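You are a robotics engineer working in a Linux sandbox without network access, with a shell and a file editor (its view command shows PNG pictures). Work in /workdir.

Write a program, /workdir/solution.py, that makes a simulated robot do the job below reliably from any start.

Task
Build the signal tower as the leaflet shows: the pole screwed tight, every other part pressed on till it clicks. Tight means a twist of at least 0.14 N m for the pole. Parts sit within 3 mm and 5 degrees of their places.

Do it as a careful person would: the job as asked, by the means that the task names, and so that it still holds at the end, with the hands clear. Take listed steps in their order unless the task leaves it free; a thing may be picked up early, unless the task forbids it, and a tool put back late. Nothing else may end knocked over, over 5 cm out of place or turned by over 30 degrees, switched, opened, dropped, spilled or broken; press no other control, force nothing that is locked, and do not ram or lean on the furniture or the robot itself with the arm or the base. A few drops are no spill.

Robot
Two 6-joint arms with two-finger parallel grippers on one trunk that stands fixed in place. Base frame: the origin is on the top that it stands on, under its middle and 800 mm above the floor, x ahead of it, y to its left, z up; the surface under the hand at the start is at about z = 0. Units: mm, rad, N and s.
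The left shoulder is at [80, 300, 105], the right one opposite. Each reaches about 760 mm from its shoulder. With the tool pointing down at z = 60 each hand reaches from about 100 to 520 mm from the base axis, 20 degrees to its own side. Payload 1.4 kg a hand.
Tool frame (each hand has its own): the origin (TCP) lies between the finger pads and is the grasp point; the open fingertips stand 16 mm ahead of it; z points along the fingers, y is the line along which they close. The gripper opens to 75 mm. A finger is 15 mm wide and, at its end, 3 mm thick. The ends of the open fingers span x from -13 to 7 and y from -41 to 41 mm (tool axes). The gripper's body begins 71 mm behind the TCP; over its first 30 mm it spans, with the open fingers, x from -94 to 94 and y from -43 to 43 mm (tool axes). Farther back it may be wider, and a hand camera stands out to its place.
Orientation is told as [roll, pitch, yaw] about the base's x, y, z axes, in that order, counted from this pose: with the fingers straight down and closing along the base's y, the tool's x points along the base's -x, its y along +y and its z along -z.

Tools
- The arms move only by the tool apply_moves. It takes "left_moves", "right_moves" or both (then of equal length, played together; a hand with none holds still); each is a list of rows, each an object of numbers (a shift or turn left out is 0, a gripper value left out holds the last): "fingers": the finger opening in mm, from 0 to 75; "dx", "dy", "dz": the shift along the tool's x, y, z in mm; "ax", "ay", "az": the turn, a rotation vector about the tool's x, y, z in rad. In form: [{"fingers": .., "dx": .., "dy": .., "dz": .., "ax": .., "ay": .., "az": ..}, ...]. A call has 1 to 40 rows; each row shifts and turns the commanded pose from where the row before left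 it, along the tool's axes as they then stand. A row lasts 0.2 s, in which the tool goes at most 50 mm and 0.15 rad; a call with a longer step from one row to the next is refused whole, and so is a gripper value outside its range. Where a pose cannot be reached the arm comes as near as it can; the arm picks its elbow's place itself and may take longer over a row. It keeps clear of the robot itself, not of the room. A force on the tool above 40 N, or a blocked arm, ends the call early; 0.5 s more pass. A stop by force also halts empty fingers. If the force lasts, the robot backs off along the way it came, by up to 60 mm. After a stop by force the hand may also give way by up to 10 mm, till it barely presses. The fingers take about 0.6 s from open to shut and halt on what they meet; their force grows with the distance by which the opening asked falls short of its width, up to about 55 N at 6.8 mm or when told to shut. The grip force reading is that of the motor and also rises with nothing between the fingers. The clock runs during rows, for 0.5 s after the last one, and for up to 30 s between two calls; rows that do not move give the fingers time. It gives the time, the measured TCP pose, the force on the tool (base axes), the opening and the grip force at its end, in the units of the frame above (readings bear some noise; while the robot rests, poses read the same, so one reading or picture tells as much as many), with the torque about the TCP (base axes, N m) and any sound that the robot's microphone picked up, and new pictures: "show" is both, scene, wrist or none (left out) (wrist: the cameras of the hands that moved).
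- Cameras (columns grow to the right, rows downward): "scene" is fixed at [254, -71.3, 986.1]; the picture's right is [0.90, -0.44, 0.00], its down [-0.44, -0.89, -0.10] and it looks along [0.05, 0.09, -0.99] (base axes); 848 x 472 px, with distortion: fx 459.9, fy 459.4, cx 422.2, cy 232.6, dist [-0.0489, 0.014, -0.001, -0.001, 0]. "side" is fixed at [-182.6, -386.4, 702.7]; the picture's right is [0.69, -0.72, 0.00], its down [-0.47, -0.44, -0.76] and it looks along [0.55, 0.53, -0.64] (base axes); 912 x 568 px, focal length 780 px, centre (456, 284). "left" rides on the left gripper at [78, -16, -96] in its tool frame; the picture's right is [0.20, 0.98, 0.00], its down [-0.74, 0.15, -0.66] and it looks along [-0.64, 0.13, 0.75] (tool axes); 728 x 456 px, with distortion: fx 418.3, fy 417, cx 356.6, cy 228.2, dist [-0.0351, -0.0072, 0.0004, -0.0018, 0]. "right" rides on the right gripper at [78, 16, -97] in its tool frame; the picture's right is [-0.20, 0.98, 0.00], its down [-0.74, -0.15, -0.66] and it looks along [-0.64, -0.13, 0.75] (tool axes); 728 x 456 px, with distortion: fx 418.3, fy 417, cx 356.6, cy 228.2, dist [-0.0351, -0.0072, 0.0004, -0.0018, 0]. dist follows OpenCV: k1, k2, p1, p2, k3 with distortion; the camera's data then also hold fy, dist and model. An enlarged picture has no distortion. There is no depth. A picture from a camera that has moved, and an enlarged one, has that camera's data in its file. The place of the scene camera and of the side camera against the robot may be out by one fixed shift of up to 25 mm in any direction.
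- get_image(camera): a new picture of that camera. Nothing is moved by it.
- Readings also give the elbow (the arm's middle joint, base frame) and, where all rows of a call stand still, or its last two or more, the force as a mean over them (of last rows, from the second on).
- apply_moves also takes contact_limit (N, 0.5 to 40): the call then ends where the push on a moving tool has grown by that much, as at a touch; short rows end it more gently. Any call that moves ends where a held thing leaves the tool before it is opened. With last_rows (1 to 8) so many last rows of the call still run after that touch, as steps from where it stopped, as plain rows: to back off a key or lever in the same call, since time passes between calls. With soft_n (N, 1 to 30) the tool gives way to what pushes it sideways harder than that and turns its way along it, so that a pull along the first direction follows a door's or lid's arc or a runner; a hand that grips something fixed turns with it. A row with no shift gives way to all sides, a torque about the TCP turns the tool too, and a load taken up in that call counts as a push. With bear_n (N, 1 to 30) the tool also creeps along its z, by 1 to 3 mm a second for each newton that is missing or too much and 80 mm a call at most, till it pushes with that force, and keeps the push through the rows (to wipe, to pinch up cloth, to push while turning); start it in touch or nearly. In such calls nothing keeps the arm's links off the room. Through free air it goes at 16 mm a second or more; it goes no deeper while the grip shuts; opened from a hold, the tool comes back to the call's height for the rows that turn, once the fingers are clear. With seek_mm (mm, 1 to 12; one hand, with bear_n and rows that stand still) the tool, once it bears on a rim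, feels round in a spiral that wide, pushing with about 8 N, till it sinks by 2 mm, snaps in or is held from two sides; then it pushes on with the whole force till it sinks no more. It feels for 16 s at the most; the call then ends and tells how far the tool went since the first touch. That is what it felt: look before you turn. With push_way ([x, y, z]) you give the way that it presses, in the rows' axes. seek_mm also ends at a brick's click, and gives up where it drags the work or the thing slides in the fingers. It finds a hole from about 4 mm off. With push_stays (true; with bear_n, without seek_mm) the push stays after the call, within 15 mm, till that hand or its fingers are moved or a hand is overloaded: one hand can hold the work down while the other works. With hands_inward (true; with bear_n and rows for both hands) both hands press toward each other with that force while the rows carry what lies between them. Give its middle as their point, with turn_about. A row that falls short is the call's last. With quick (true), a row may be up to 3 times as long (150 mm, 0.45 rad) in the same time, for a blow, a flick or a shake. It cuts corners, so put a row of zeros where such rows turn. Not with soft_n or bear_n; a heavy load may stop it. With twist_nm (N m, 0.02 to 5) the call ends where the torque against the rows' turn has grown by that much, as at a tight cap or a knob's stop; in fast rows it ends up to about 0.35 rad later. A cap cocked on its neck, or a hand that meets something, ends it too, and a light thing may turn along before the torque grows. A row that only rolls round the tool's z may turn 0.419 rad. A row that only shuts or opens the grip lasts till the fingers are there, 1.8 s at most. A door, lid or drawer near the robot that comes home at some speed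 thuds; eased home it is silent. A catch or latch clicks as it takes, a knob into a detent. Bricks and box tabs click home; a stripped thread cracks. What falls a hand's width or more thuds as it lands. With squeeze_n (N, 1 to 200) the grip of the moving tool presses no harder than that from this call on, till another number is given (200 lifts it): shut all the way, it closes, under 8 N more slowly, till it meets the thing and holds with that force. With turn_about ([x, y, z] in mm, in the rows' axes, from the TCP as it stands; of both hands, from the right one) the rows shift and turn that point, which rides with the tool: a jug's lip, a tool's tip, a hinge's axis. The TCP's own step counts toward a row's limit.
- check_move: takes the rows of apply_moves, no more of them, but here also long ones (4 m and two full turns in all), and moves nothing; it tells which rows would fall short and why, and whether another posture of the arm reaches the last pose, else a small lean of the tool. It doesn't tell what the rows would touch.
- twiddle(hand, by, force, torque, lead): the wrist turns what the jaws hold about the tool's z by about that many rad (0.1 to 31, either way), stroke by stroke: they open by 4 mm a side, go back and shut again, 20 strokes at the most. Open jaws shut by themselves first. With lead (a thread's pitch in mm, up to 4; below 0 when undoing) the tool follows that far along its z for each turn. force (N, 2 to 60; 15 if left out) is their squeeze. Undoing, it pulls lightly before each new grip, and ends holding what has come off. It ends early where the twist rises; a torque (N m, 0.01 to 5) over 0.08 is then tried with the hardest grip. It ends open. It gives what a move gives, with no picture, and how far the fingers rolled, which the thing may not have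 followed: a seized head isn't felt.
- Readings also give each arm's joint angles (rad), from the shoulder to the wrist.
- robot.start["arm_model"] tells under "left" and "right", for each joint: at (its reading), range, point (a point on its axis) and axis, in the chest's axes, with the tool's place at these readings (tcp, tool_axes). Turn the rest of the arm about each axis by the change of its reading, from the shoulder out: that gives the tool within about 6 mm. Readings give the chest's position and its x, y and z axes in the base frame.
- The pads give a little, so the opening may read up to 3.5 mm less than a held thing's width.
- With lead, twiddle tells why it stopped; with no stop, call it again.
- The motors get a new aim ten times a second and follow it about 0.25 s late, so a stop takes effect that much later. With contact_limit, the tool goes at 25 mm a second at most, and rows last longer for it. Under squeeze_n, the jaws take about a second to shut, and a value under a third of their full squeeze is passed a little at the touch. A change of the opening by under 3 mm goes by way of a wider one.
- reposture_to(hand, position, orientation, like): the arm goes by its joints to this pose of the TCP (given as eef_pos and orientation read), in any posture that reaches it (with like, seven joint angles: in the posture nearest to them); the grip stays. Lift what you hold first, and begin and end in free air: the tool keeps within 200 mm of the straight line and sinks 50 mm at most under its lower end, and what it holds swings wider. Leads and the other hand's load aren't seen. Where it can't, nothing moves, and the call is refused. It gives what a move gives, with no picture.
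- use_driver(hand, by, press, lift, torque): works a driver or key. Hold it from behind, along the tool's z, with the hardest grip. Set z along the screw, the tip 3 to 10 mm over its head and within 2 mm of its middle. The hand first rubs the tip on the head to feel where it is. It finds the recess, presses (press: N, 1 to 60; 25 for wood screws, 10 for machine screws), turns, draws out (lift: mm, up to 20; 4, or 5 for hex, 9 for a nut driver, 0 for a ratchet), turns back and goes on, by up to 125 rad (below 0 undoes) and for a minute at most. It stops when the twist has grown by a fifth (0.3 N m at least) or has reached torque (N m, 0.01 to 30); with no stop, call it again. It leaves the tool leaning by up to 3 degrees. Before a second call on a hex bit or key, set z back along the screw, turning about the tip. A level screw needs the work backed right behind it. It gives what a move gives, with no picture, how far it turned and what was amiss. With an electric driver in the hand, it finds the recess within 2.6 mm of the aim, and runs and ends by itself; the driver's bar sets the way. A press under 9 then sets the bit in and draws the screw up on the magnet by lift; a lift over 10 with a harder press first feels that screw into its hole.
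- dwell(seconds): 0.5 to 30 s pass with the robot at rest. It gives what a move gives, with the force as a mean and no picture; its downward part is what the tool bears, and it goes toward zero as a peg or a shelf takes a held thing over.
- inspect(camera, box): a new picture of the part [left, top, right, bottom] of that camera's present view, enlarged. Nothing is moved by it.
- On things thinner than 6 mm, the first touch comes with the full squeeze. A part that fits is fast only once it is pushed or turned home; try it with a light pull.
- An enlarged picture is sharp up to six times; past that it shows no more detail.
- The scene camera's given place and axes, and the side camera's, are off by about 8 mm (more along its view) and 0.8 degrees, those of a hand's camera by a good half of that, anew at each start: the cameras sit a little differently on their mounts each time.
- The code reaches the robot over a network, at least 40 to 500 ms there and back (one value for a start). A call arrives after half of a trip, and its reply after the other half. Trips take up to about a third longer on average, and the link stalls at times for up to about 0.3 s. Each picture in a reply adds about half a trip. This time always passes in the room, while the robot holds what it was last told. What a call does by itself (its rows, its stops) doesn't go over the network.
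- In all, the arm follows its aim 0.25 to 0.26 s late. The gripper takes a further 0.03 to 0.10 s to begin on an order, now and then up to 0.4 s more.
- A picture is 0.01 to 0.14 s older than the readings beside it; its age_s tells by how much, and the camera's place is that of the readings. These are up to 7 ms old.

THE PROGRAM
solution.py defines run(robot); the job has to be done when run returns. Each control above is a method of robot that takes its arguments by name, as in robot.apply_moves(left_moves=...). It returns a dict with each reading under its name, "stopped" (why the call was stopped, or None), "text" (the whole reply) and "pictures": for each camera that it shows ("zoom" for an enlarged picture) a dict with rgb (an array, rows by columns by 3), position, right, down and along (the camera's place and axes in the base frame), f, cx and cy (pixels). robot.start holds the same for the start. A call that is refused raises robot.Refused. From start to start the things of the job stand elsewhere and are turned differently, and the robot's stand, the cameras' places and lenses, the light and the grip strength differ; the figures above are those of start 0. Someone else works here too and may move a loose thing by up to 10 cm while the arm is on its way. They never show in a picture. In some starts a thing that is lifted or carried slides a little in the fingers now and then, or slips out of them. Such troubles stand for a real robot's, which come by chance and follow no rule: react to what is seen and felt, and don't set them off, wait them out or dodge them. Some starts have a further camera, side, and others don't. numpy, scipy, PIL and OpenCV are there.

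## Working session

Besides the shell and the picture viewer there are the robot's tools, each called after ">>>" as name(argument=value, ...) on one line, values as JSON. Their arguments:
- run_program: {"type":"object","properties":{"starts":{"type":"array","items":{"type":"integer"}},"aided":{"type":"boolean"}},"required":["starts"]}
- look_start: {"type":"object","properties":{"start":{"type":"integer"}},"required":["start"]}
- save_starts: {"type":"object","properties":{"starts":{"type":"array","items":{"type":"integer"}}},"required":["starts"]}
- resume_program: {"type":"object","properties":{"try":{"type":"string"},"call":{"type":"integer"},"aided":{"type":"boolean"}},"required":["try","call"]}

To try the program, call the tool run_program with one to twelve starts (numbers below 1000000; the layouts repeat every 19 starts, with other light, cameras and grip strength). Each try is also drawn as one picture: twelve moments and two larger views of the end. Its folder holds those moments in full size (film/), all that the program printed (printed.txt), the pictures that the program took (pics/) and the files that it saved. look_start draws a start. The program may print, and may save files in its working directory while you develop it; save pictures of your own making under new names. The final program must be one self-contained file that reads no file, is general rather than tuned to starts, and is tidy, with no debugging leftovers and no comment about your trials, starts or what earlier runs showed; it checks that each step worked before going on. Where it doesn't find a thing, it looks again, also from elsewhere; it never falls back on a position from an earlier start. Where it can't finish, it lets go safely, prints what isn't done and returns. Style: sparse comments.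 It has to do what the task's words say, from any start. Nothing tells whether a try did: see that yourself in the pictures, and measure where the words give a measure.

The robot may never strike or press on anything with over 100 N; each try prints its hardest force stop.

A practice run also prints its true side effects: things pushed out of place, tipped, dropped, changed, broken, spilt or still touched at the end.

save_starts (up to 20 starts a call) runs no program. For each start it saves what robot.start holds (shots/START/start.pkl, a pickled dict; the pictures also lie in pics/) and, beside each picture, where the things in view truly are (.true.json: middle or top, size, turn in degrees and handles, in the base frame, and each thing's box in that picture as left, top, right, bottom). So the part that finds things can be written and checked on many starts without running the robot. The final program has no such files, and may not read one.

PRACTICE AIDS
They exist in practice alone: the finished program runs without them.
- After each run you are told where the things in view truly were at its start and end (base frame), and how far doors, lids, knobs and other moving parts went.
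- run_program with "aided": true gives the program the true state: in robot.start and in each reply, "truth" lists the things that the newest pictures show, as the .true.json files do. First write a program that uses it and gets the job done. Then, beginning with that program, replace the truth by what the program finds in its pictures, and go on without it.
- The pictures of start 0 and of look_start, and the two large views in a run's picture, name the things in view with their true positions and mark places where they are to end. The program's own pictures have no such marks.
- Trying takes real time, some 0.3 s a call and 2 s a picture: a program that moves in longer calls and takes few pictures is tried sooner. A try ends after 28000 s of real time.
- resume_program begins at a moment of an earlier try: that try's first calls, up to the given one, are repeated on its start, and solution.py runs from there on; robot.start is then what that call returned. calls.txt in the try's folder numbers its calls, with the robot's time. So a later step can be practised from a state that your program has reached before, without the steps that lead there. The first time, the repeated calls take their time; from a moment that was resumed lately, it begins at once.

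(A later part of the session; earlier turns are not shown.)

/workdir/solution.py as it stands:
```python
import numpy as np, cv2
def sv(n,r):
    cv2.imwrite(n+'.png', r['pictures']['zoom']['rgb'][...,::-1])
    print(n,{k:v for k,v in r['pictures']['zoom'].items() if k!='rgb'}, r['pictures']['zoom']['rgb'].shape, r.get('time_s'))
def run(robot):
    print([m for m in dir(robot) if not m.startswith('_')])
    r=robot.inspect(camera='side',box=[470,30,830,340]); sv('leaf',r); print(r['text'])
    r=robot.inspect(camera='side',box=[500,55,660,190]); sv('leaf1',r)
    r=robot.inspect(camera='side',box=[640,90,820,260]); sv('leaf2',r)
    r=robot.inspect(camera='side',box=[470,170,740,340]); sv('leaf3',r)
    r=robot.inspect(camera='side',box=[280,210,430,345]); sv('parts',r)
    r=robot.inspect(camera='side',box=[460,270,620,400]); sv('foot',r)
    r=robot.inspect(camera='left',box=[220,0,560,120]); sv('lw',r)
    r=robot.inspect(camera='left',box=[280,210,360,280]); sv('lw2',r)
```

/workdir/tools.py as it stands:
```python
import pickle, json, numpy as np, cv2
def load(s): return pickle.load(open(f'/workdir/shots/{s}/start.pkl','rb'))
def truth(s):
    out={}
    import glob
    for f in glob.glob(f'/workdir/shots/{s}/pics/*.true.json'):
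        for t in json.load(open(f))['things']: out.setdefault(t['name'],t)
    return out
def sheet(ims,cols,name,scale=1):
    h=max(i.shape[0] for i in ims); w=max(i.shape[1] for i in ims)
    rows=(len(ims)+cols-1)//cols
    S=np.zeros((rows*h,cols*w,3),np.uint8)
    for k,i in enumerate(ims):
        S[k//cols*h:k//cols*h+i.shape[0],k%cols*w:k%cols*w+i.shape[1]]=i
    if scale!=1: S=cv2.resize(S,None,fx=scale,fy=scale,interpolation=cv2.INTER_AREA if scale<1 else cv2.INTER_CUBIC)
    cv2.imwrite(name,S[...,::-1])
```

>>> run_program(starts=[0], aided=true)

```text
start 0: the program ran to its end; ended at 2 s after 8 calls; force stops 0; side effects: none; picture: runs/002_start0/film.png
truly, at the start (base frame, mm): tower foot middle [422.0, 96.0, 17.0], turned 156.0 degrees; pole middle [354.0, 350.0, 31.0], turned 30.0 degrees; terminal unit middle [384.0, 261.0, 31.0], turned 152.0 degrees; green plug-in lamp middle [511.0, 297.0, 16.0], turned -23.0 degrees; green lens middle [264.0, -108.0, 36.0], turned -26.0 degrees; yellow plug-in lamp middle [208.0, 257.0, 16.0], turned 136.0 degrees; yellow lens middle [288.0, -199.0, 36.0], turned 37.0 degrees; red plug-in lamp middle [300.0, 199.0, 28.0], turned -123.0 degrees; red lens middle [400.0, -50.0, 24.0], turned 45.0 degrees; top cover middle [252.0, 327.0, 21.0], turned -19.0 degrees; clear spacer middle [390.0, -295.0, 16.0], turned -90.0 degrees; clear spacer middle [390.0, -295.0, 9.0], turned -90.0 degrees; white diode module middle [390.0, -351.0, 25.0], turned -90.0 degrees; resistor module middle [363.0, -323.0, 10.0], turned 0.0 degrees; lamp board middle [360.0, 266.0, 12.0], turned -90.0 degrees; power lead middle [355.0, -250.0, 10.0]
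truly, at the end (base frame, mm): tower foot middle [422.0, 96.0, 17.0], turned 156.0 degrees; pole middle [354.0, 350.0, 31.0], turned 30.0 degrees; terminal unit middle [384.0, 261.0, 31.0], turned 152.0 degrees; green plug-in lamp middle [511.0, 297.0, 16.0], turned -23.0 degrees; green lens middle [264.0, -108.0, 36.0], turned -26.0 degrees; yellow plug-in lamp middle [208.0, 257.0, 16.0], turned 136.0 degrees; yellow lens middle [288.0, -199.0, 36.0], turned 37.0 degrees; red plug-in lamp middle [300.0, 199.0, 28.0], turned -123.0 degrees; red lens middle [400.0, -50.0, 24.0], turned 45.0 degrees; top cover middle [252.0, 327.0, 21.0], turned -19.0 degrees; clear spacer middle [390.0, -295.0, 16.0], turned -90.0 degrees; clear spacer middle [390.0, -295.0, 9.0], turned -90.0 degrees; white diode module middle [390.0, -351.0, 25.0], turned -90.0 degrees; resistor module middle [363.0, -323.0, 10.0], turned 0.0 degrees; lamp board middle [360.0, 266.0, 12.0], turned -90.0 degrees; power lead middle [355.0, -250.0, 10.0]
['Refused', 'start']
leaf {'position': array([-182.6, -386.4,  702.7]), 'right': array([ 0.6891, -0.7246,  0.    ]), 'down': array([-0.4671, -0.4442, -0.7645]), 'along': array([ 0.554 ,  0.5268, -0.6446]), 'f': 1429.7, 'cx': 100.5, 'cy': 465.4, 'age_s': 0.038} (568, 912, 3) None
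1.83 times; it has an f, cx and cy of its own
leaf1 {'position': array([-182.6, -386.4,  702.7]), 'right': array([ 0.6891, -0.7246,  0.    ]), 'down': array([-0.4671, -0.4442, -0.7645]), 'along': array([ 0.554 ,  0.5268, -0.6446]), 'f': 3283.0, 'cx': -65.7, 'cy': 963.5, 'age_s': 0.044} (568, 912, 3) None
leaf2 {'position': array([-182.6, -386.4,  702.7]), 'right': array([ 0.6891, -0.7246,  0.    ]), 'down': array([-0.4671, -0.4442, -0.7645]), 'along': array([ 0.554 ,  0.5268, -0.6446]), 'f': 2607.1, 'cx': -459.5, 'cy': 648.2, 'age_s': 0.053} (568, 912, 3) None
leaf3 {'position': array([-182.6, -386.4,  702.7]), 'right': array([ 0.6891, -0.7246,  0.    ]), 'down': array([-0.4671, -0.4442, -0.7645]), 'along': array([ 0.554 ,  0.5268, -0.6446]), 'f': 2607.1, 'cx': -41.8, 'cy': 380.9, 'age_s': 0.039} (568, 912, 3) None
parts {'position': array([-182.6, -386.4,  702.7]), 'right': array([ 0.6891, -0.7246,  0.    ]), 'down': array([-0.4671, -0.4442, -0.7645]), 'along': array([ 0.554 ,  0.5268, -0.6446]), 'f': 3283.0, 'cx': 880.9, 'cy': 311.3, 'age_s': 0.025} (568, 912, 3) None
foot {'position': array([-182.6, -386.4,  702.7]), 'right': array([ 0.6891, -0.7246,  0.    ]), 'down': array([-0.4671, -0.4442, -0.7645]), 'along': array([ 0.554 ,  0.5268, -0.6446]), 'f': 3409.2, 'cx': 89.0, 'cy': 61.2, 'age_s': 0.054} (568, 912, 3) None
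lw {'position': array([318.9, 281.7, 224.2]), 'right': array([-0.204 ,  0.979 , -0.0029]), 'down': array([0.7432, 0.1568, 0.6505]), 'along': array([ 0.6373,  0.1305, -0.7595]), 'f': 876.9, 'cx': 290.1, 'cy': 520.4, 'age_s': 0.052} (453, 728, 3) None
lw2 {'position': array([318.9, 281.7, 224.2]), 'right': array([-0.204 ,  0.979 , -0.0029]), 'down': array([0.7432, 0.1568, 0.6505]), 'along': array([ 0.6373,  0.1305, -0.7595]), 'f': 2698.1, 'cx': 599.9, 'cy': 117.8, 'age_s': 0.042} (453, 728, 3) None
```

```bash
cd /workdir; ls runs/002_start0 runs/002_start0/*/ | head -60; python3 -c "
from tools import *
d='runs/002_start0/'
import glob
f=lambda n: cv2.imread(glob.glob(d+'**/'+n+'.png',recursive=True)[0])[...,::-1]
sheet([f(n) for n in ('leaf','leaf1','leaf2','leaf3')],2,'v/a.png')
sheet([f(n) for n in ('parts','foot','lw','lw2')],2,'v/b.png')
"
```

```text
runs/002_start0:
calls.txt
film
film.png
foot.png
leaf.png
leaf1.png
leaf2.png
leaf3.png
lw.png
lw2.png
parts.png
pics
printed.txt
solution.py

runs/002_start0/film/:
00_0s.png
01_0s.png
02_0s.png
03_0s.png
04_0s.png
05_0s.png
06_2s.png
07_2s.png
08_2s.png
09_2s.png
10_2s.png
11_2s.png

runs/002_start0/pics/:
000_left.json
000_left.png
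000_right.json
000_right.png
000_scene.json
000_scene.png
000_side.json
000_side.png
001_zoom.json
001_zoom.png
002_zoom.json
002_zoom.png
003_zoom.json
003_zoom.png
004_zoom.json
004_zoom.png
005_zoom.json
005_zoom.png
006_zoom.json
006_zoom.png
007_zoom.json
007_zoom.png
008_zoom.json
008_zoom.png
```

View /workdir/v/a.png

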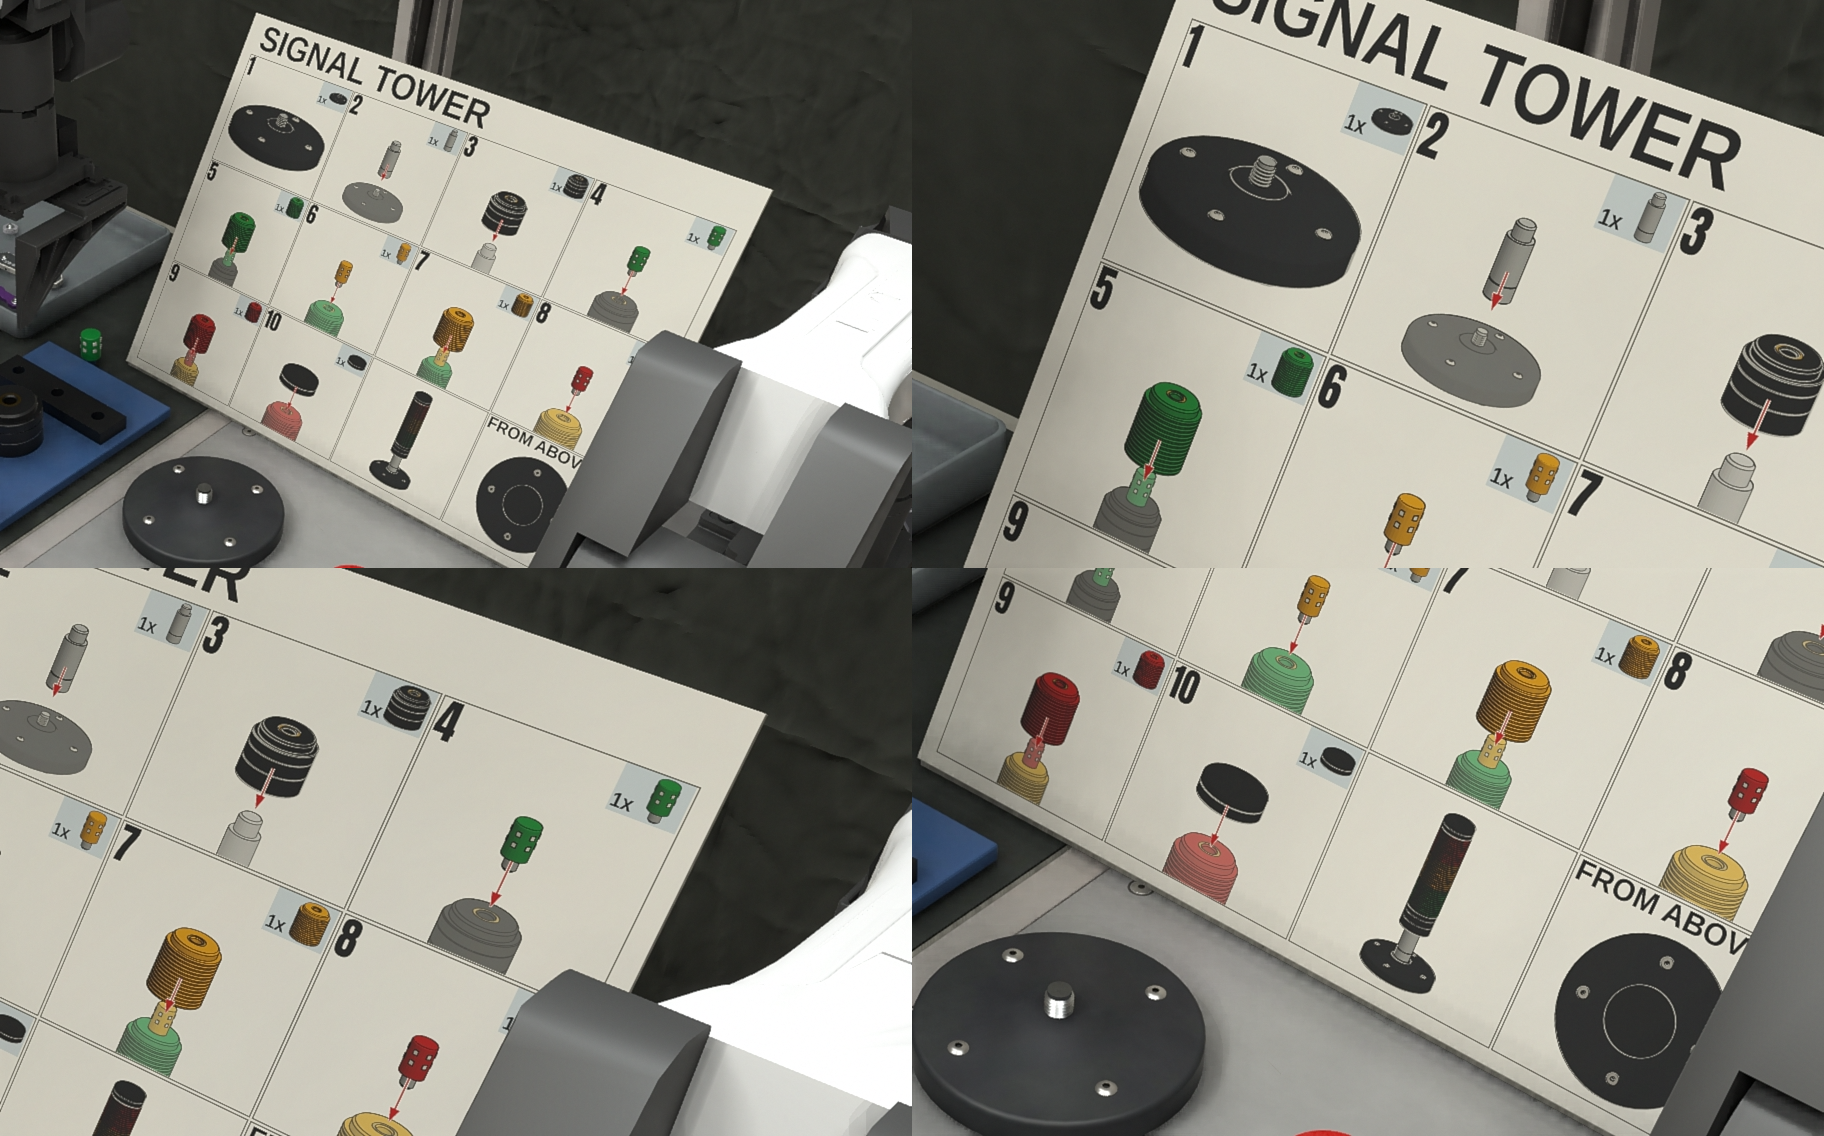

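View /workdir/v/b.png

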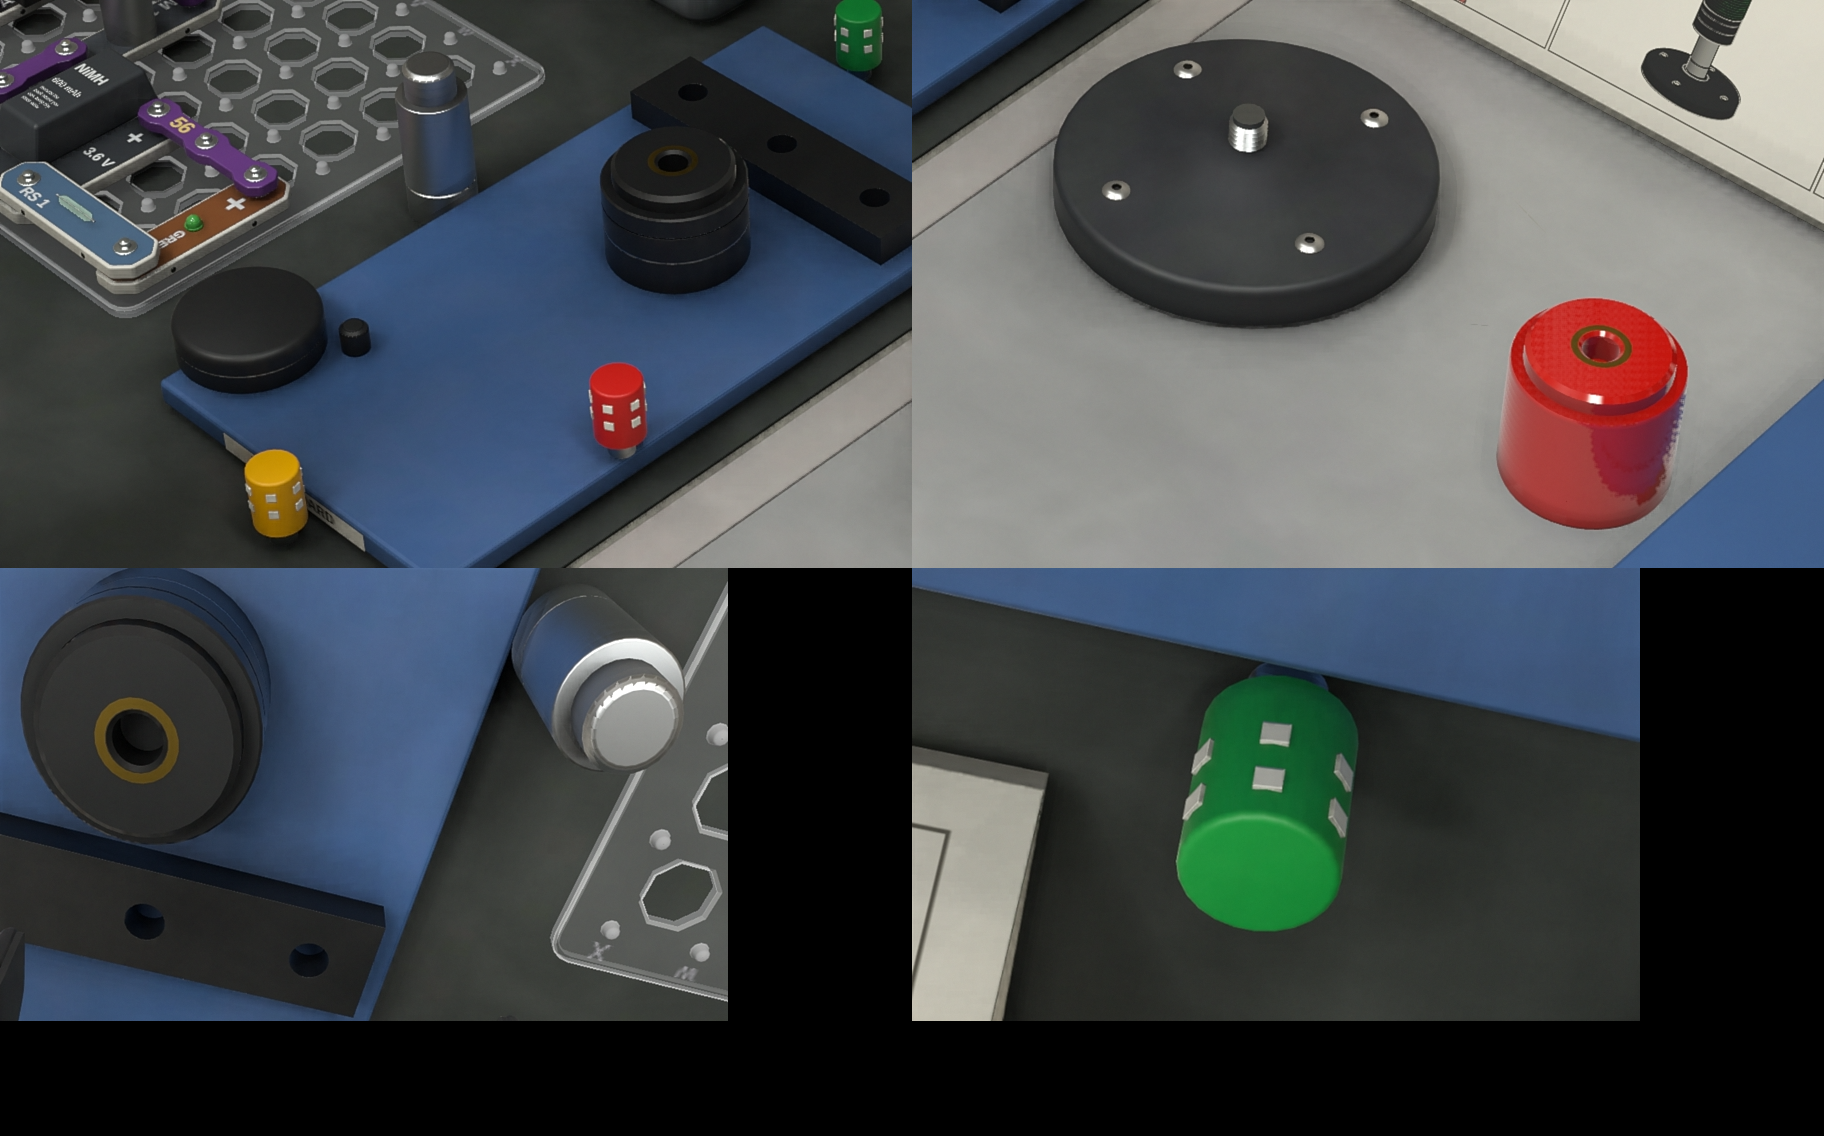

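```bash
cd /workdir
mkdir -p src; cat > src/kin0.py <<'E'
import numpy as np
from scipy.spatial.transform import Rotation as Rot
DOWN=np.diag([-1.,1.,-1.])
def rot(v): return Rot.from_rotvec(v).as_matrix()
def rvec(R): return Rot.from_matrix(R).as_rotvec()
def from_rpy(o): return Rot.from_euler('xyz',o).as_matrix()@DOWN
def to_rpy(R): return Rot.from_matrix(R@DOWN).as_euler('xyz')
class Chain:
    def __init__(s,m,chest):
        k=[0,1,3,4,5,6]
        s.q0=np.array(m['at'])[k]; s.lim=np.array(m['range'])[k]
        s.pt=np.array(m['point'])[k]+chest; s.ax=np.array(m['axis'])[k]; s.ax/=np.linalg.norm(s.ax,axis=1)[:,None]
        s.tcp=np.array(m['tcp'])+chest
        u,_,v=np.linalg.svd(np.array(m['tool_axes']).T); s.R0=u@v
    def fk(s,q):
        R=np.eye(3); t=np.zeros(3); P=[];A=[]
        for i in range(6):
            P.append(R@s.pt[i]+t); A.append(R@s.ax[i])
            Q=rot(s.ax[i]*(q[i]-s.q0[i])); t=t+R@(s.pt[i]-Q@s.pt[i]); R=R@Q
        return R@s.tcp+t, R@s.R0, np.array(P), np.array(A)
    def ik(s,p,R,q):
        q=q.copy()
        for it in range(60):
            p1,R1,P,A=s.fk(q)
            e=np.r_[p-p1,200*rvec(R@R1.T)]
            if np.abs(e).max()<.05: return q
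            J=np.vstack([np.cross(A,p1-P).T,200*A.T])
            d=np.linalg.solve(J.T@J+100*np.eye(6),J.T@e)
            q=np.clip(q+d*min(1,.4/np.abs(d).max()),s.lim[:,0],s.lim[:,1])
        return None
E
python3 -c "
import sys; sys.path.insert(0,'src')
from kin0 import *; from tools import *
np.set_printoptions(precision=2,suppress=True,linewidth=160)
for st in (0,1,2):
  d=load(st)
  for h in ('left','right'):
    c=Chain(d['arm_model'][h],np.array(d['chest position']))
    p,R,P,A=c.fk(np.array([0,0,np.pi/2,np.pi/2,np.pi/2,0]))
    print(h,p,rvec(R@DOWN.T)); 
    if st==0: print(P,A)
    q=np.array(d[h+'_joint angles'])[[0,1,3,4,5,6]]
    print(c.fk(q)[0]-d[h+'_eef_pos'], rvec(c.fk(q)[1]@from_rpy(d[h+'_orientation']).T))
d=load(0); c=Chain(d['arm_model']['left'],np.array(d['chest position']))
def ori(az,lean,flip):
    # tool z leans toward azimuth az; camera under (flip=0) or on top (flip=1)
    R=rot([0,0,az])@rot([0,-lean,0])@DOWN
    return R@rot([0,0,np.pi]) if flip else R
for name,az,lean,flip in [('down',0,0,0),('out15',0,15,0),('out30',0,30,0),('out45',0,45,0),('out70',0,70,0),('side40',90,40,1),('side40 70',70,40,1),('side55',70,55,1),('in45',180,45,1),('in45 135',135,45,1)]:
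    print(name)
    for z in (20,100,150,200,250,280):
        s=''
        for r in range(100,660,20):
            R=ori(np.radians(az),np.radians(lean),flip); p=np.array([60+r,300,z])
            ok=any(c.ik(p,R,np.array([0,.4,1.3,1.4,1.57,j])) is not None for j in ((0,) if az in(0,180) else (-1.5,1.5)))
            s+='#' if ok else '.'
        print('  z',z,s, (100+20*s.find('#'),100+20*s.rfind('#')))
"
```

```text
left [280.99 300.02 188.93] [-0.  0. -0.]
[[ 60.   300.    64.3 ]
 [ 80.   299.97 105.2 ]
 [ 79.99 299.93 369.17]
 [325.04 299.97 429.18]
 [364.51 300.01 355.18]
 [324.98 299.96 319.87]] [[ 0.  0. -1.]
 [ 0.  1.  0.]
 [ 0.  1. -0.]
 [ 0.  1. -0.]
 [ 1. -0. -0.]
 [ 0.  0.  1.]]
[-0.16  0.05 -0.21] [ 0.  0. -0.]
right [ 281.   -299.97  188.9 ] [-0.  0.  0.]
[[  60.   -300.     64.3 ]
 [  80.   -299.94  105.2 ]
 [  80.04 -299.96  369.24]
 [ 324.97 -299.96  429.18]
 [ 364.46 -300.04  355.25]
 [ 324.98 -300.    319.97]] [[ 0.  0.  1.]
 [-0.  1.  0.]
 [-0.  1. -0.]
 [-0.  1. -0.]
 [-1. -0.  0.]
 [ 0. -0. -1.]]
[ 0.14 -0.23  0.35] [-0.  0.  0.]
left [281.   300.03 188.66] [0. 0. 0.]
[0.43 0.2  0.23] [ 0. -0.  0.]
right [ 281.03 -300.01  188.69] [ 0. -0. -0.]
[0.04 0.09 0.09] [-0. -0.  0.]
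left [281.08 300.11 188.59] [0. 0. 0.]
[-0.06  0.01 -0.5 ] [ 0.  0. -0.]
right [ 281.06 -299.91  188.58] [ 0.  0. -0.]
[-0.19  0.37  0.18] [-0. -0.  0.]
down
  z 20 ###################......... (100, 460)
  z 100 ################............ (100, 400)
  z 150 #############............... (100, 340)
  z 200 ............................ (80, 80)
  z 250 ............................ (80, 80)
  z 280 ............................ (80, 80)
out15
  z 20 ######################...... (100, 520)
  z 100 ####################........ (100, 480)
  z 150 ###################......... (100, 460)
  z 200 ..##############............ (140, 400)
  z 250 ............................ (80, 80)
  z 280 ............................ (80, 80)
out30
  z 20 #########################... (100, 580)
  z 100 ########################.... (100, 560)
  z 150 ######################...... (100, 520)
  z 200 #####################....... (100, 500)
  z 250 ..################.......... (140, 440)
  z 280 ....############............ (180, 400)
out45
  z 20 ..########################## (140, 640)
  z 100 ###########################. (100, 620)
  z 150 ##########################.. (100, 600)
  z 200 #########################... (100, 580)
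  z 250 #######################..... (100, 540)
  z 280 #####################....... (100, 500)
out70
  z 20 ...........################# (320, 640)
  z 100 .....####################### (200, 640)
  z 150 ....######################## (180, 640)
  z 200 .########################### (120, 640)
  z 250 ############################ (100, 640)
  z 280 ############################ (100, 640)
side40
  z 20 ####################........ (100, 480)
  z 100 #################........... (100, 420)
  z 150 ........###................. (260, 300)
  z 200 ............................ (80, 80)
  z 250 ............................ (80, 80)
  z 280 ............................ (80, 80)
side40 70
  z 20 ########################.... (100, 560)
  z 100 #######################..... (100, 540)
  z 150 ....#################....... (180, 500)
  z 200 ........##########.......... (260, 440)
  z 250 ............................ (80, 80)
  z 280 ............................ (80, 80)
side55
  z 20 ########################.... (100, 560)
  z 100 #######################..... (100, 540)
  z 150 .....#################...... (200, 520)
  z 200 .........############....... (280, 500)
  z 250 ............................ (80, 80)
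  z 280 ............................ (80, 80)
in45
  z 20 ######...................... (100, 200)
  z 100 ............................ (80, 80)
  z 150 ............................ (80, 80)
  z 200 ............................ (80, 80)
  z 250 ............................ (80, 80)
  z 280 ............................ (80, 80)
in45 135
  z 20 #########................... (100, 260)
  z 100 ............................ (80, 80)
  z 150 ............................ (80, 80)
  z 200 ............................ (80, 80)
  z 250 ............................ (80, 80)
  z 280 ............................ (80, 80)
```

```bash
cd /workdir; cat > src/exp1.py <<'E'
import pickle, cv2
np.set_printoptions(precision=2,suppress=True,linewidth=160)
def pose(r,h): return np.array(r[h+'_eef_pos']),from_rpy(r[h+'_orientation'])
def rows_between(p0,R0,p1,R1,step=30,turn=.12):
    w=rvec(R0.T@R1); n=int(max(1,np.ceil(np.linalg.norm(p1-p0)/step),np.ceil(np.linalg.norm(w)/turn)))
    out=[];R=R0
    for k in range(n):
        d=R.T@(p1-p0)/n
        out.append(dict(zip(('dx','dy','dz','ax','ay','az'),map(float,np.r_[d,w/n])))); R=R@rot(w/n)
    return out
def ori(az,lean,roll=0): return rot([0,0,np.radians(az)])@rot([0,-np.radians(lean),0])@DOWN@rot([0,0,np.radians(roll)])
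def run(robot):
    S=robot.start; log=[]
    T={t['name']:t for t in S['truth']}
    foot=np.array(T['tower foot']['centre'])
    cmd={h:pose(S,h) for h in ('left','right')}
    ch={h:Chain(S['arm_model'][h],np.array(S['chest position'])) for h in cmd}
    def go(h,p,R,show=None,**k):
        rows=rows_between(*cmd[h],p,R)
        if show: k['show']=show
        r=robot.apply_moves(**{h+'_moves':rows},**k); cmd[h]=(p,R)
        pm,Rm=pose(r,h)
        print(h,r['time_s'],'cmd',p,'err',pm-p,np.degrees(rvec(Rm@R.T)),'F',r[h+'_wrist_force'],r[h+'_moment'],r['stopped'],'q',r[h+'_joint angles'])
        log.append((h,p,R,r)); return r
    h='left'
    az0=np.degrees(np.arctan2(foot[1]-300,foot[0]-60))
    r=go(h,np.array([330,250,150.]),ori(0,10)); print(r['text'])
    for az,lean,roll,dist in [(0,0,0,200),(0,15,0,260),(0,15,40,220),(0,15,-40,220),(0,10,80,220),(0,10,-80,220),(0,-10,0,180),(20,10,0,230),(-20,10,0,230),(0,25,0,260),(0,0,0,200)]:
        R=ori(az0+az,lean,roll)
        ray=R@np.array([-.45,.13,.88]); cam=foot-dist*ray; p=cam-R@np.array([78,-16,-96.])
        p[2]=max(p[2],100)
        q=ch[h].ik(p,R,np.array([0,.4,1.3,1.4,1.57,0]))
        if q is None: print('no ik',az,lean,roll,p); continue
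        go(h,p,R,show='wrist')
    p,R=cmd[h]
    for ax in range(3):
        for d in (1,1,1,1,2,-1,-1,-1,-1,-2):
            p=p+np.eye(3)[ax]*d; go(h,p,R)
    pickle.dump((S,log),open('log.pkl','wb'))
E
cat src/kin0.py src/exp1.py > solution.py
```

```text
(no output)
```

>>> run_program(starts=[11], aided=true)

```text
start 11: the program ran to its end; ended at 53 s after 41 calls; force stops 0; side effects: none; picture: runs/003_start11/film.png
truly, at the start (base frame, mm): tower foot middle [319.0, 33.0, 17.0], turned 96.0 degrees; pole middle [222.0, 282.0, 43.0], turned -176.0 degrees; terminal unit middle [303.0, 292.0, 31.0], turned -167.0 degrees; green plug-in lamp middle [366.0, 302.0, 28.0], turned 1.0 degrees; green lens middle [410.0, -88.0, 36.0], turned -26.0 degrees; yellow plug-in lamp middle [478.0, 237.0, 20.0], turned 93.0 degrees; yellow lens middle [440.0, 79.0, 24.0], turned -80.0 degrees; red plug-in lamp middle [486.0, 204.0, 28.0], turned -133.0 degrees; red lens middle [244.0, -109.0, 36.0], turned -48.0 degrees; top cover middle [333.0, 182.0, 21.0], turned 172.0 degrees; clear spacer middle [390.0, -295.0, 16.0], turned -90.0 degrees; clear spacer middle [390.0, -295.0, 9.0], turned -90.0 degrees; white diode module middle [390.0, -351.0, 25.0], turned -90.0 degrees; resistor module middle [363.0, -323.0, 10.0], turned 0.0 degrees; power lead middle [355.0, -250.0, 10.0]; two-stud link middle [465.0, -290.0, 8.0], turned -34.0 degrees
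truly, at the end (base frame, mm): tower foot middle [319.0, 33.0, 17.0], turned 96.0 degrees; pole middle [222.0, 282.0, 43.0], turned -176.0 degrees; terminal unit middle [303.0, 292.0, 31.0], turned -167.0 degrees; green plug-in lamp middle [366.0, 302.0, 28.0], turned 1.0 degrees; green lens middle [410.0, -88.0, 36.0], turned -26.0 degrees; yellow plug-in lamp middle [478.0, 237.0, 20.0], turned 93.0 degrees; yellow lens middle [440.0, 79.0, 24.0], turned -80.0 degrees; red plug-in lamp middle [486.0, 204.0, 28.0], turned -133.0 degrees; red lens middle [244.0, -109.0, 36.0], turned -48.0 degrees; top cover middle [333.0, 182.0, 21.0], turned 172.0 degrees; clear spacer middle [390.0, -295.0, 16.0], turned -90.0 degrees; clear spacer middle [390.0, -295.0, 9.0], turned -90.0 degrees; white diode module middle [390.0, -351.0, 25.0], turned -90.0 degrees; resistor module middle [363.0, -323.0, 10.0], turned 0.0 degrees; power lead middle [355.0, -250.0, 10.0]; two-stud link middle [465.0, -290.0, 8.0], turned -34.0 degrees
0.01, 0.02] None q [0.822, 0.522, 0.0, 1.283, 1.351, 1.58, 0.021]
left 42.1 cmd [303.47  38.65 100.  ] err [-0.37  0.75 -4.1 ] [ 1.01  0.11 -0.03] F [-0.3, -0.8, 0.2] [-0.01, 0.0, -0.02] None q [0.822, 0.522, 0.0, 1.283, 1.351, 1.58, 0.021]
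left 43.0 cmd [303.47  37.65 100.  ] err [-0.57  1.55 -4.1 ] [ 1.01  0.11 -0.03] F [-1.1, 0.9, -0.3] [-0.01, -0.02, 0.03] None q [0.822, 0.522, 0.0, 1.283, 1.351, 1.58, 0.021]
left 43.8 cmd [303.47  36.65 100.  ] err [-0.67  2.05 -4.  ] [ 0.93  0.03 -0.14] F [-0.2, 0.3, -0.9] [0.0, -0.04, -0.02] None q [0.824, 0.522, 0.0, 1.281, 1.351, 1.58, 0.021]
left 44.7 cmd [303.47  34.65 100.  ] err [ 1.03  0.85 -0.6 ] [ 0.28 -0.45 -0.25] F [-1.0, 1.4, 0.3] [0.0, -0.01, -0.03] None q [0.826, 0.522, 0.0, 1.265, 1.353, 1.58, 0.023]
left 45.5 cmd [303.47  34.65 101.  ] err [ 1.13  0.75 -1.6 ] [ 0.28 -0.45 -0.25] F [-0.6, 0.5, 0.3] [-0.01, -0.02, -0.01] None q [0.826, 0.522, 0.0, 1.265, 1.353, 1.58, 0.023]
left 46.4 cmd [303.47  34.65 102.  ] err [ 0.83  1.25 -2.4 ] [ 0.36 -0.37 -0.14] F [-0.3, 0.8, -0.2] [0.02, -0.05, -0.01] None q [0.826, 0.522, 0.0, 1.265, 1.354, 1.58, 0.023]
left 47.2 cmd [303.47  34.65 103.  ] err [ 0.13  1.25 -2.6 ] [ 0.44 -0.29 -0.14] F [-0.9, 0.5, -0.3] [-0.02, -0.03, 0.0] None q [0.827, 0.522, 0.0, 1.262, 1.36, 1.58, 0.023]
left 48.0 cmd [303.47  34.65 104.  ] err [-0.07  1.85 -3.2 ] [ 0.56 -0.17 -0.14] F [-0.2, 1.9, -0.7] [-0.02, 0.0, -0.03] None q [0.826, 0.522, 0.0, 1.262, 1.363, 1.58, 0.023]
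left 48.9 cmd [303.47  34.65 106.  ] err [ 0.03  2.45 -3.7 ] [ 0.56 -0.17 -0.14] F [-0.5, 0.5, -1.0] [-0.01, -0.02, 0.02] None q [0.826, 0.522, 0.0, 1.255, 1.372, 1.58, 0.023]
left 49.7 cmd [303.47  34.65 105.  ] err [ 0.43  1.95 -2.4 ] [ 0.48 -0.25 -0.14] F [0.0, 0.7, -1.2] [0.0, -0.04, -0.02] None q [0.826, 0.522, 0.0, 1.253, 1.37, 1.58, 0.023]
left 50.6 cmd [303.47  34.65 104.  ] err [ 0.43  1.95 -1.4 ] [ 0.48 -0.25 -0.14] F [-0.4, 0.2, -0.7] [0.02, -0.02, 0.01] None q [0.826, 0.522, 0.0, 1.253, 1.37, 1.58, 0.023]
left 51.5 cmd [303.47  34.65 103.  ] err [ 0.03  1.75 -0.3 ] [ 0.48 -0.25 -0.14] F [0.4, 1.3, -0.3] [0.01, 0.0, -0.01] None q [0.827, 0.522, 0.0, 1.253, 1.37, 1.58, 0.023]
left 52.3 cmd [303.47  34.65 102.  ] err [0.03 1.55 0.6 ] [ 0.4  -0.33 -0.14] F [-0.8, 1.2, 0.0] [0.05, 0.02, -0.01] None q [0.827, 0.522, 0.0, 1.253, 1.37, 1.58, 0.024]
left 53.2 cmd [303.47  34.65 100.  ] err [0.93 1.05 2.5 ] [ 0.28 -0.45 -0.14] F [1.1, 0.7, 1.0] [0.0, -0.04, 0.0] None q [0.826, 0.522, 0.0, 1.253, 1.365, 1.58, 0.023]
```

```bash
cd /workdir; cut -c1-330 runs/003_start11/printed.txt | head -52 | cut -c1-230; python3 -c "
from tools import *
S,log=pickle.load(open('runs/003_start11/log.pkl','rb'))
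ims=[r['pictures']['left']['rgb'] for h,p,R,r in log if r['pictures']]
sheet(ims,4,'v/a.png',.62)
print(log[1][3].keys())
"
```

```text
left 1.4 cmd [330. 250. 150.] err [ 0.1  0.8 -1.3] [-0.4   0.49  0.05] F [3.1, -0.5, -1.0] [0.0, 0.01, -0.02] None q [0.168, 0.026, 0.0, 1.689, 1.262, 1.592, 0.166]
time_s: 1.4
left_eef_pos: [330.1, 250.8, 148.7]
left_orientation: [-0.007, -0.166, 0.002]
left_wrist_force: [3.1, -0.5, -1.0]
left_moment: [0.0, 0.01, -0.02]
left_opening: 75.0
left_gripper_force: 0.1
left_joint angles: [0.168, 0.026, 0.0, 1.689, 1.262, 1.592, 0.166]
left_elbow: [86.4, 297.0, 369.5]
right_eef_pos: [397.3, -295.6, 124.2]
right_orientation: [0.007, 0.017, 0.0]
right_wrist_force: [0.7, -0.1, 0.4]
right_moment: [-0.02, -0.01, -0.03]
right_opening: 75.0
right_gripper_force: 0.0
right_joint angles: [0.007, 0.447, 0.0, 1.285, 1.428, 1.564, 0.009]
right_elbow: [192.2, -299.1, 342.3]
left joints allow a turn about the tool's z of: [2.269, -1.92]
chest position: [-0.0, -0.0, 105.0]
chest axes: [[1.0, 0.0, 0.0], [0.0, 1.0, 0.0], [0.0, 0.0, 1.0]]
left 3.6 cmd [303.47  34.65 100.  ] err [ 3.33  4.15 -1.5 ] [-0.17 -0.57  0.95] F [-2.4, 2.0, -0.4] [-0.02, 0.0, -0.01] None q [0.813, 0.511, 0.0, 1.283, 1.339, 1.576, 0.03]
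left 5.0 cmd [256.06  72.32 135.18] err [ 0.84 -0.02 -1.68] [ 0.29  0.51 -0.18] F [1.2, -0.5, 0.5] [0.03, 0.02, 0.01] None q [0.855, 0.045, 0.0, 1.733, 1.114, 1.581, 0.051]
left 6.9 cmd [287.91  70.58 105.01] err [ 1.39 -0.28  4.69] [-0.53 -0.17  0.48] F [-0.3, 0.0, 0.2] [0.03, 0.02, 0.02] None q [0.874, 0.086, 0.0, 1.796, 0.991, 1.588, -0.618]
left 10.0 cmd [279.42  40.55 109.21] err [ 0.28 -2.25 -0.51] [ 0.24 -0.16 -0.73] F [0.1, -1.6, 0.8] [0.03, -0.04, -0.02] None q [0.791, 0.154, 0.0, 1.723, 1.005, 1.571, 0.675]
left 14.4 cmd [309.46  69.39 110.33] err [ 0.54 -1.59 -2.53] [0.01 0.69 0.87] F [1.3, -1.2, 0.6] [0.01, 0.04, 0.03] None q [0.876, 0.147, 0.0, 1.744, 1.084, 1.58, -1.306]
left 20.0 cmd [296.79  23.05 114.64] err [-0.09 -1.85 -2.84] [ 0.64  0.38 -0.16] F [1.0, -0.2, 0.1] [0.01, 0.02, 0.01] None q [0.747, 0.237, 0.0, 1.618, 1.124, 1.566, 1.34]
no ik 0 -10 0 [319.18  22.19 100.  ]
left 22.6 cmd [273.71  39.51 117.36] err [-0.61 -0.81 -0.66] [-0.37  0.15  0.71] F [0.4, 0.6, 0.4] [0.01, 0.0, 0.02] None q [0.866, 0.25, 0.0, 1.559, 1.169, 1.637, 0.422]
left 24.5 cmd [288.5   67.1  117.36] err [ 2.4  -3.   -2.56] [ 0.45 -0.23  0.34] F [1.6, -0.5, 0.7] [0.04, -0.04, 0.0] None q [0.815, 0.229, 0.0, 1.593, 1.157, 1.522, -0.326]
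left 26.0 cmd [242.54  86.26 120.88] err [ 1.76 -1.96 -0.68] [ 0.36  0.64 -0.12] F [1.0, -1.0, 1.3] [0.03, 0.04, -0.04] None q [0.869, -0.18, 0.0, 2.021, 0.878, 1.595, 0.061]
left 27.6 cmd [303.47  34.65 100.  ] err [-1.47  1.05  0.5 ] [ 0.19 -0.61 -0.02] F [-1.9, 2.2, -0.9] [0.0, -0.01, 0.02] None q [0.831, 0.51, 0.0, 1.278, 1.347, 1.581, 0.03]
left 28.5 cmd [304.47  34.65 100.  ] err [-0.87  0.55  0.4 ] [ 0.07 -0.65 -0.02] F [-0.8, 1.5, -0.6] [-0.02, 0.0, -0.02] None q [0.829, 0.515, 0.0, 1.271, 1.349, 1.581, 0.026]
left 29.4 cmd [305.47  34.65 100.  ] err [-1.87  0.45  0.4 ] [ 0.07 -0.65 -0.02] F [-1.8, 0.8, -1.5] [-0.04, 0.02, 0.05] None q [0.829, 0.515, 0.0, 1.271, 1.349, 1.581, 0.026]
left 30.2 cmd [306.47  34.65 100.  ] err [-1.67  0.35 -0.7 ] [ 0.15 -0.57 -0.02] F [-0.2, 1.1, -1.1] [0.01, 0.02, 0.01] None q [0.827, 0.522, 0.0, 1.265, 1.351, 1.581, 0.024]
left 31.1 cmd [307.47  34.65 100.  ] err [-0.77 -0.05 -0.1 ] [ 0.15 -0.57 -0.02] F [-1.5, 1.0, -0.9] [-0.02, -0.05, -0.03] None q [0.824, 0.527, 0.0, 1.257, 1.354, 1.581, 0.023]
left 31.9 cmd [309.47  34.65 100.  ] err [-1.87  0.35  0.4 ] [ 0.07 -0.65 -0.02] F [-1.9, 2.1, -0.4] [0.01, 0.02, 0.01] None q [0.822, 0.529, 0.0, 1.251, 1.356, 1.581, 0.019]
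left 32.8 cmd [308.47  34.65 100.  ] err [-0.87  0.05  0.5 ] [ 0.07 -0.65 -0.02] F [-1.5, 0.5, -0.4] [0.02, -0.04, 0.01] None q [0.822, 0.527, 0.0, 1.251, 1.354, 1.581, 0.021]
left 33.6 cmd [307.47  34.65 100.  ] err [0.03 0.05 0.4 ] [ 0.07 -0.65 -0.02] F [-1.7, 1.0, -0.5] [-0.01, 0.01, -0.01] None q [0.822, 0.527, 0.0, 1.251, 1.354, 1.581, 0.021]
left 34.5 cmd [306.47  34.65 100.  ] err [ 0.73 -0.25  0.2 ] [ 0.07 -0.65 -0.14] F [-0.7, -0.4, -0.2] [0.01, -0.01, 0.02] None q [0.824, 0.527, 0.0, 1.251, 1.354, 1.58, 0.021]
left 35.4 cmd [305.47  34.65 100.  ] err [ 1.13 -0.85  0.5 ] [ 0.07 -0.65 -0.25] F [-0.9, 1.5, -1.1] [0.01, -0.01, -0.01] None q [0.826, 0.527, 0.0, 1.251, 1.354, 1.58, 0.021]
left 36.2 cmd [303.47  34.65 100.  ] err [ 3.03 -0.95  0.5 ] [-0.01 -0.73 -0.25] F [0.7, 0.2, 0.2] [0.0, 0.01, -0.01] None q [0.826, 0.527, 0.0, 1.251, 1.354, 1.58, 0.021]
left 37.0 cmd [303.47  35.65 100.  ] err [ 3.13 -1.75  0.4 ] [ 0.07 -0.65 -0.25] F [0.6, -0.4, 0.4] [0.0, 0.02, 0.0] None q [0.826, 0.527, 0.0, 1.253, 1.354, 1.58, 0.021]
left 37.9 cmd [303.47  36.65 100.  ] err [ 2.33 -0.65 -1.1 ] [ 0.44 -0.29 -0.08] F [-0.1, -0.2, 0.0] [0.03, 0.03, 0.0] None q [0.824, 0.527, 0.0, 1.26, 1.354, 1.58, 0.021]
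left 38.8 cmd [303.47  37.65 100.  ] err [ 1.53 -1.15 -2.1 ] [ 0.56 -0.17 -0.14] F [0.6, -0.7, 0.9] [0.0, 0.01, 0.01] None q [0.824, 0.527, 0.0, 1.265, 1.354, 1.58, 0.021]
left 39.6 cmd [303.47  38.65 100.  ] err [ 0.83 -0.85 -3.9 ] [ 0.85 -0.05 -0.14] F [1.4, -0.4, -0.2] [0.03, -0.02, 0.06] None q [0.822, 0.527, 0.0, 1.272, 1.353, 1.58, 0.021]
left 40.4 cmd [303.47  40.65 100.  ] err [-0.37 -1.05 -4.  ] [ 1.01  0.11 -0.03] F [0.8, -2.0, 0.4] [0.01, -0.01, 0.03] None q [0.822, 0.522, 0.0, 1.283, 1.351, 1.58, 0.021]
left 41.3 cmd [303.47  39.65 100.  ] err [-0.27 -0.25 -4.1 ] [ 1.01  0.11 -0.03] F [0.8, -0.9, 1.4] [0.0, 0.01, 0.02] None q [0.822, 0.522, 0.0, 1.283, 1.351, 1.58, 0.021]
left 42.1 cmd [303.47  38.65 100.  ] err [-0.37  0.75 -4.1 ] [ 1.01  0.11 -0.03] F [-0.3, -0.8, 0.2] [-0.01, 0.0, -0.02] None q [0.822, 0.522, 0.0, 1.283, 1.351, 1.58, 0.021]
left 43.0 cmd [303.47  37.65 100.  ] err [-0.57  1.55 -4.1 ] [ 1.01  0.11 -0.03] F [-1.1, 0.9, -0.3] [-0.01, -0.02, 0.03] None q [0.822, 0.522, 0.0, 1.283, 1.351, 1.58, 0.021]
left 43.8 cmd [303.47  36.65 100.  ] err [-0.67  2.05 -4.  ] [ 0.93  0.03 -0.14] F [-0.2, 0.3, -0.9] [0.0, -0.04, -0.02] None q [0.824, 0.522, 0.0, 1.281, 1.351, 1.58, 0.021]
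left 44.7 cmd [303.47  34.65 100.  ] err [ 1.03  0.85 -0.6 ] [ 0.28 -0.45 -0.25] F [-1.0, 1.4, 0.3] [0.0, -0.01, -0.03] None q [0.826, 0.522, 0.0, 1.265, 1.353, 1.58, 0.023]
dict_keys(['stopped', 'text', 'time_s', 'left_eef_pos', 'left_orientation', 'left_wrist_force', 'left_moment', 'left_opening', 'left_gripper_force', 'left_joint angles', 'left_elbow', 'right_eef_pos', 'right_orientation', 'right_wrist_force', 'right_moment', 'right_opening', 'right_gripper_force', 'right_joint angles', 'right_elbow', "left joints allow a turn about the tool's z of", 'chest position', 'chest axes', 'truth', 'pictures'])
```

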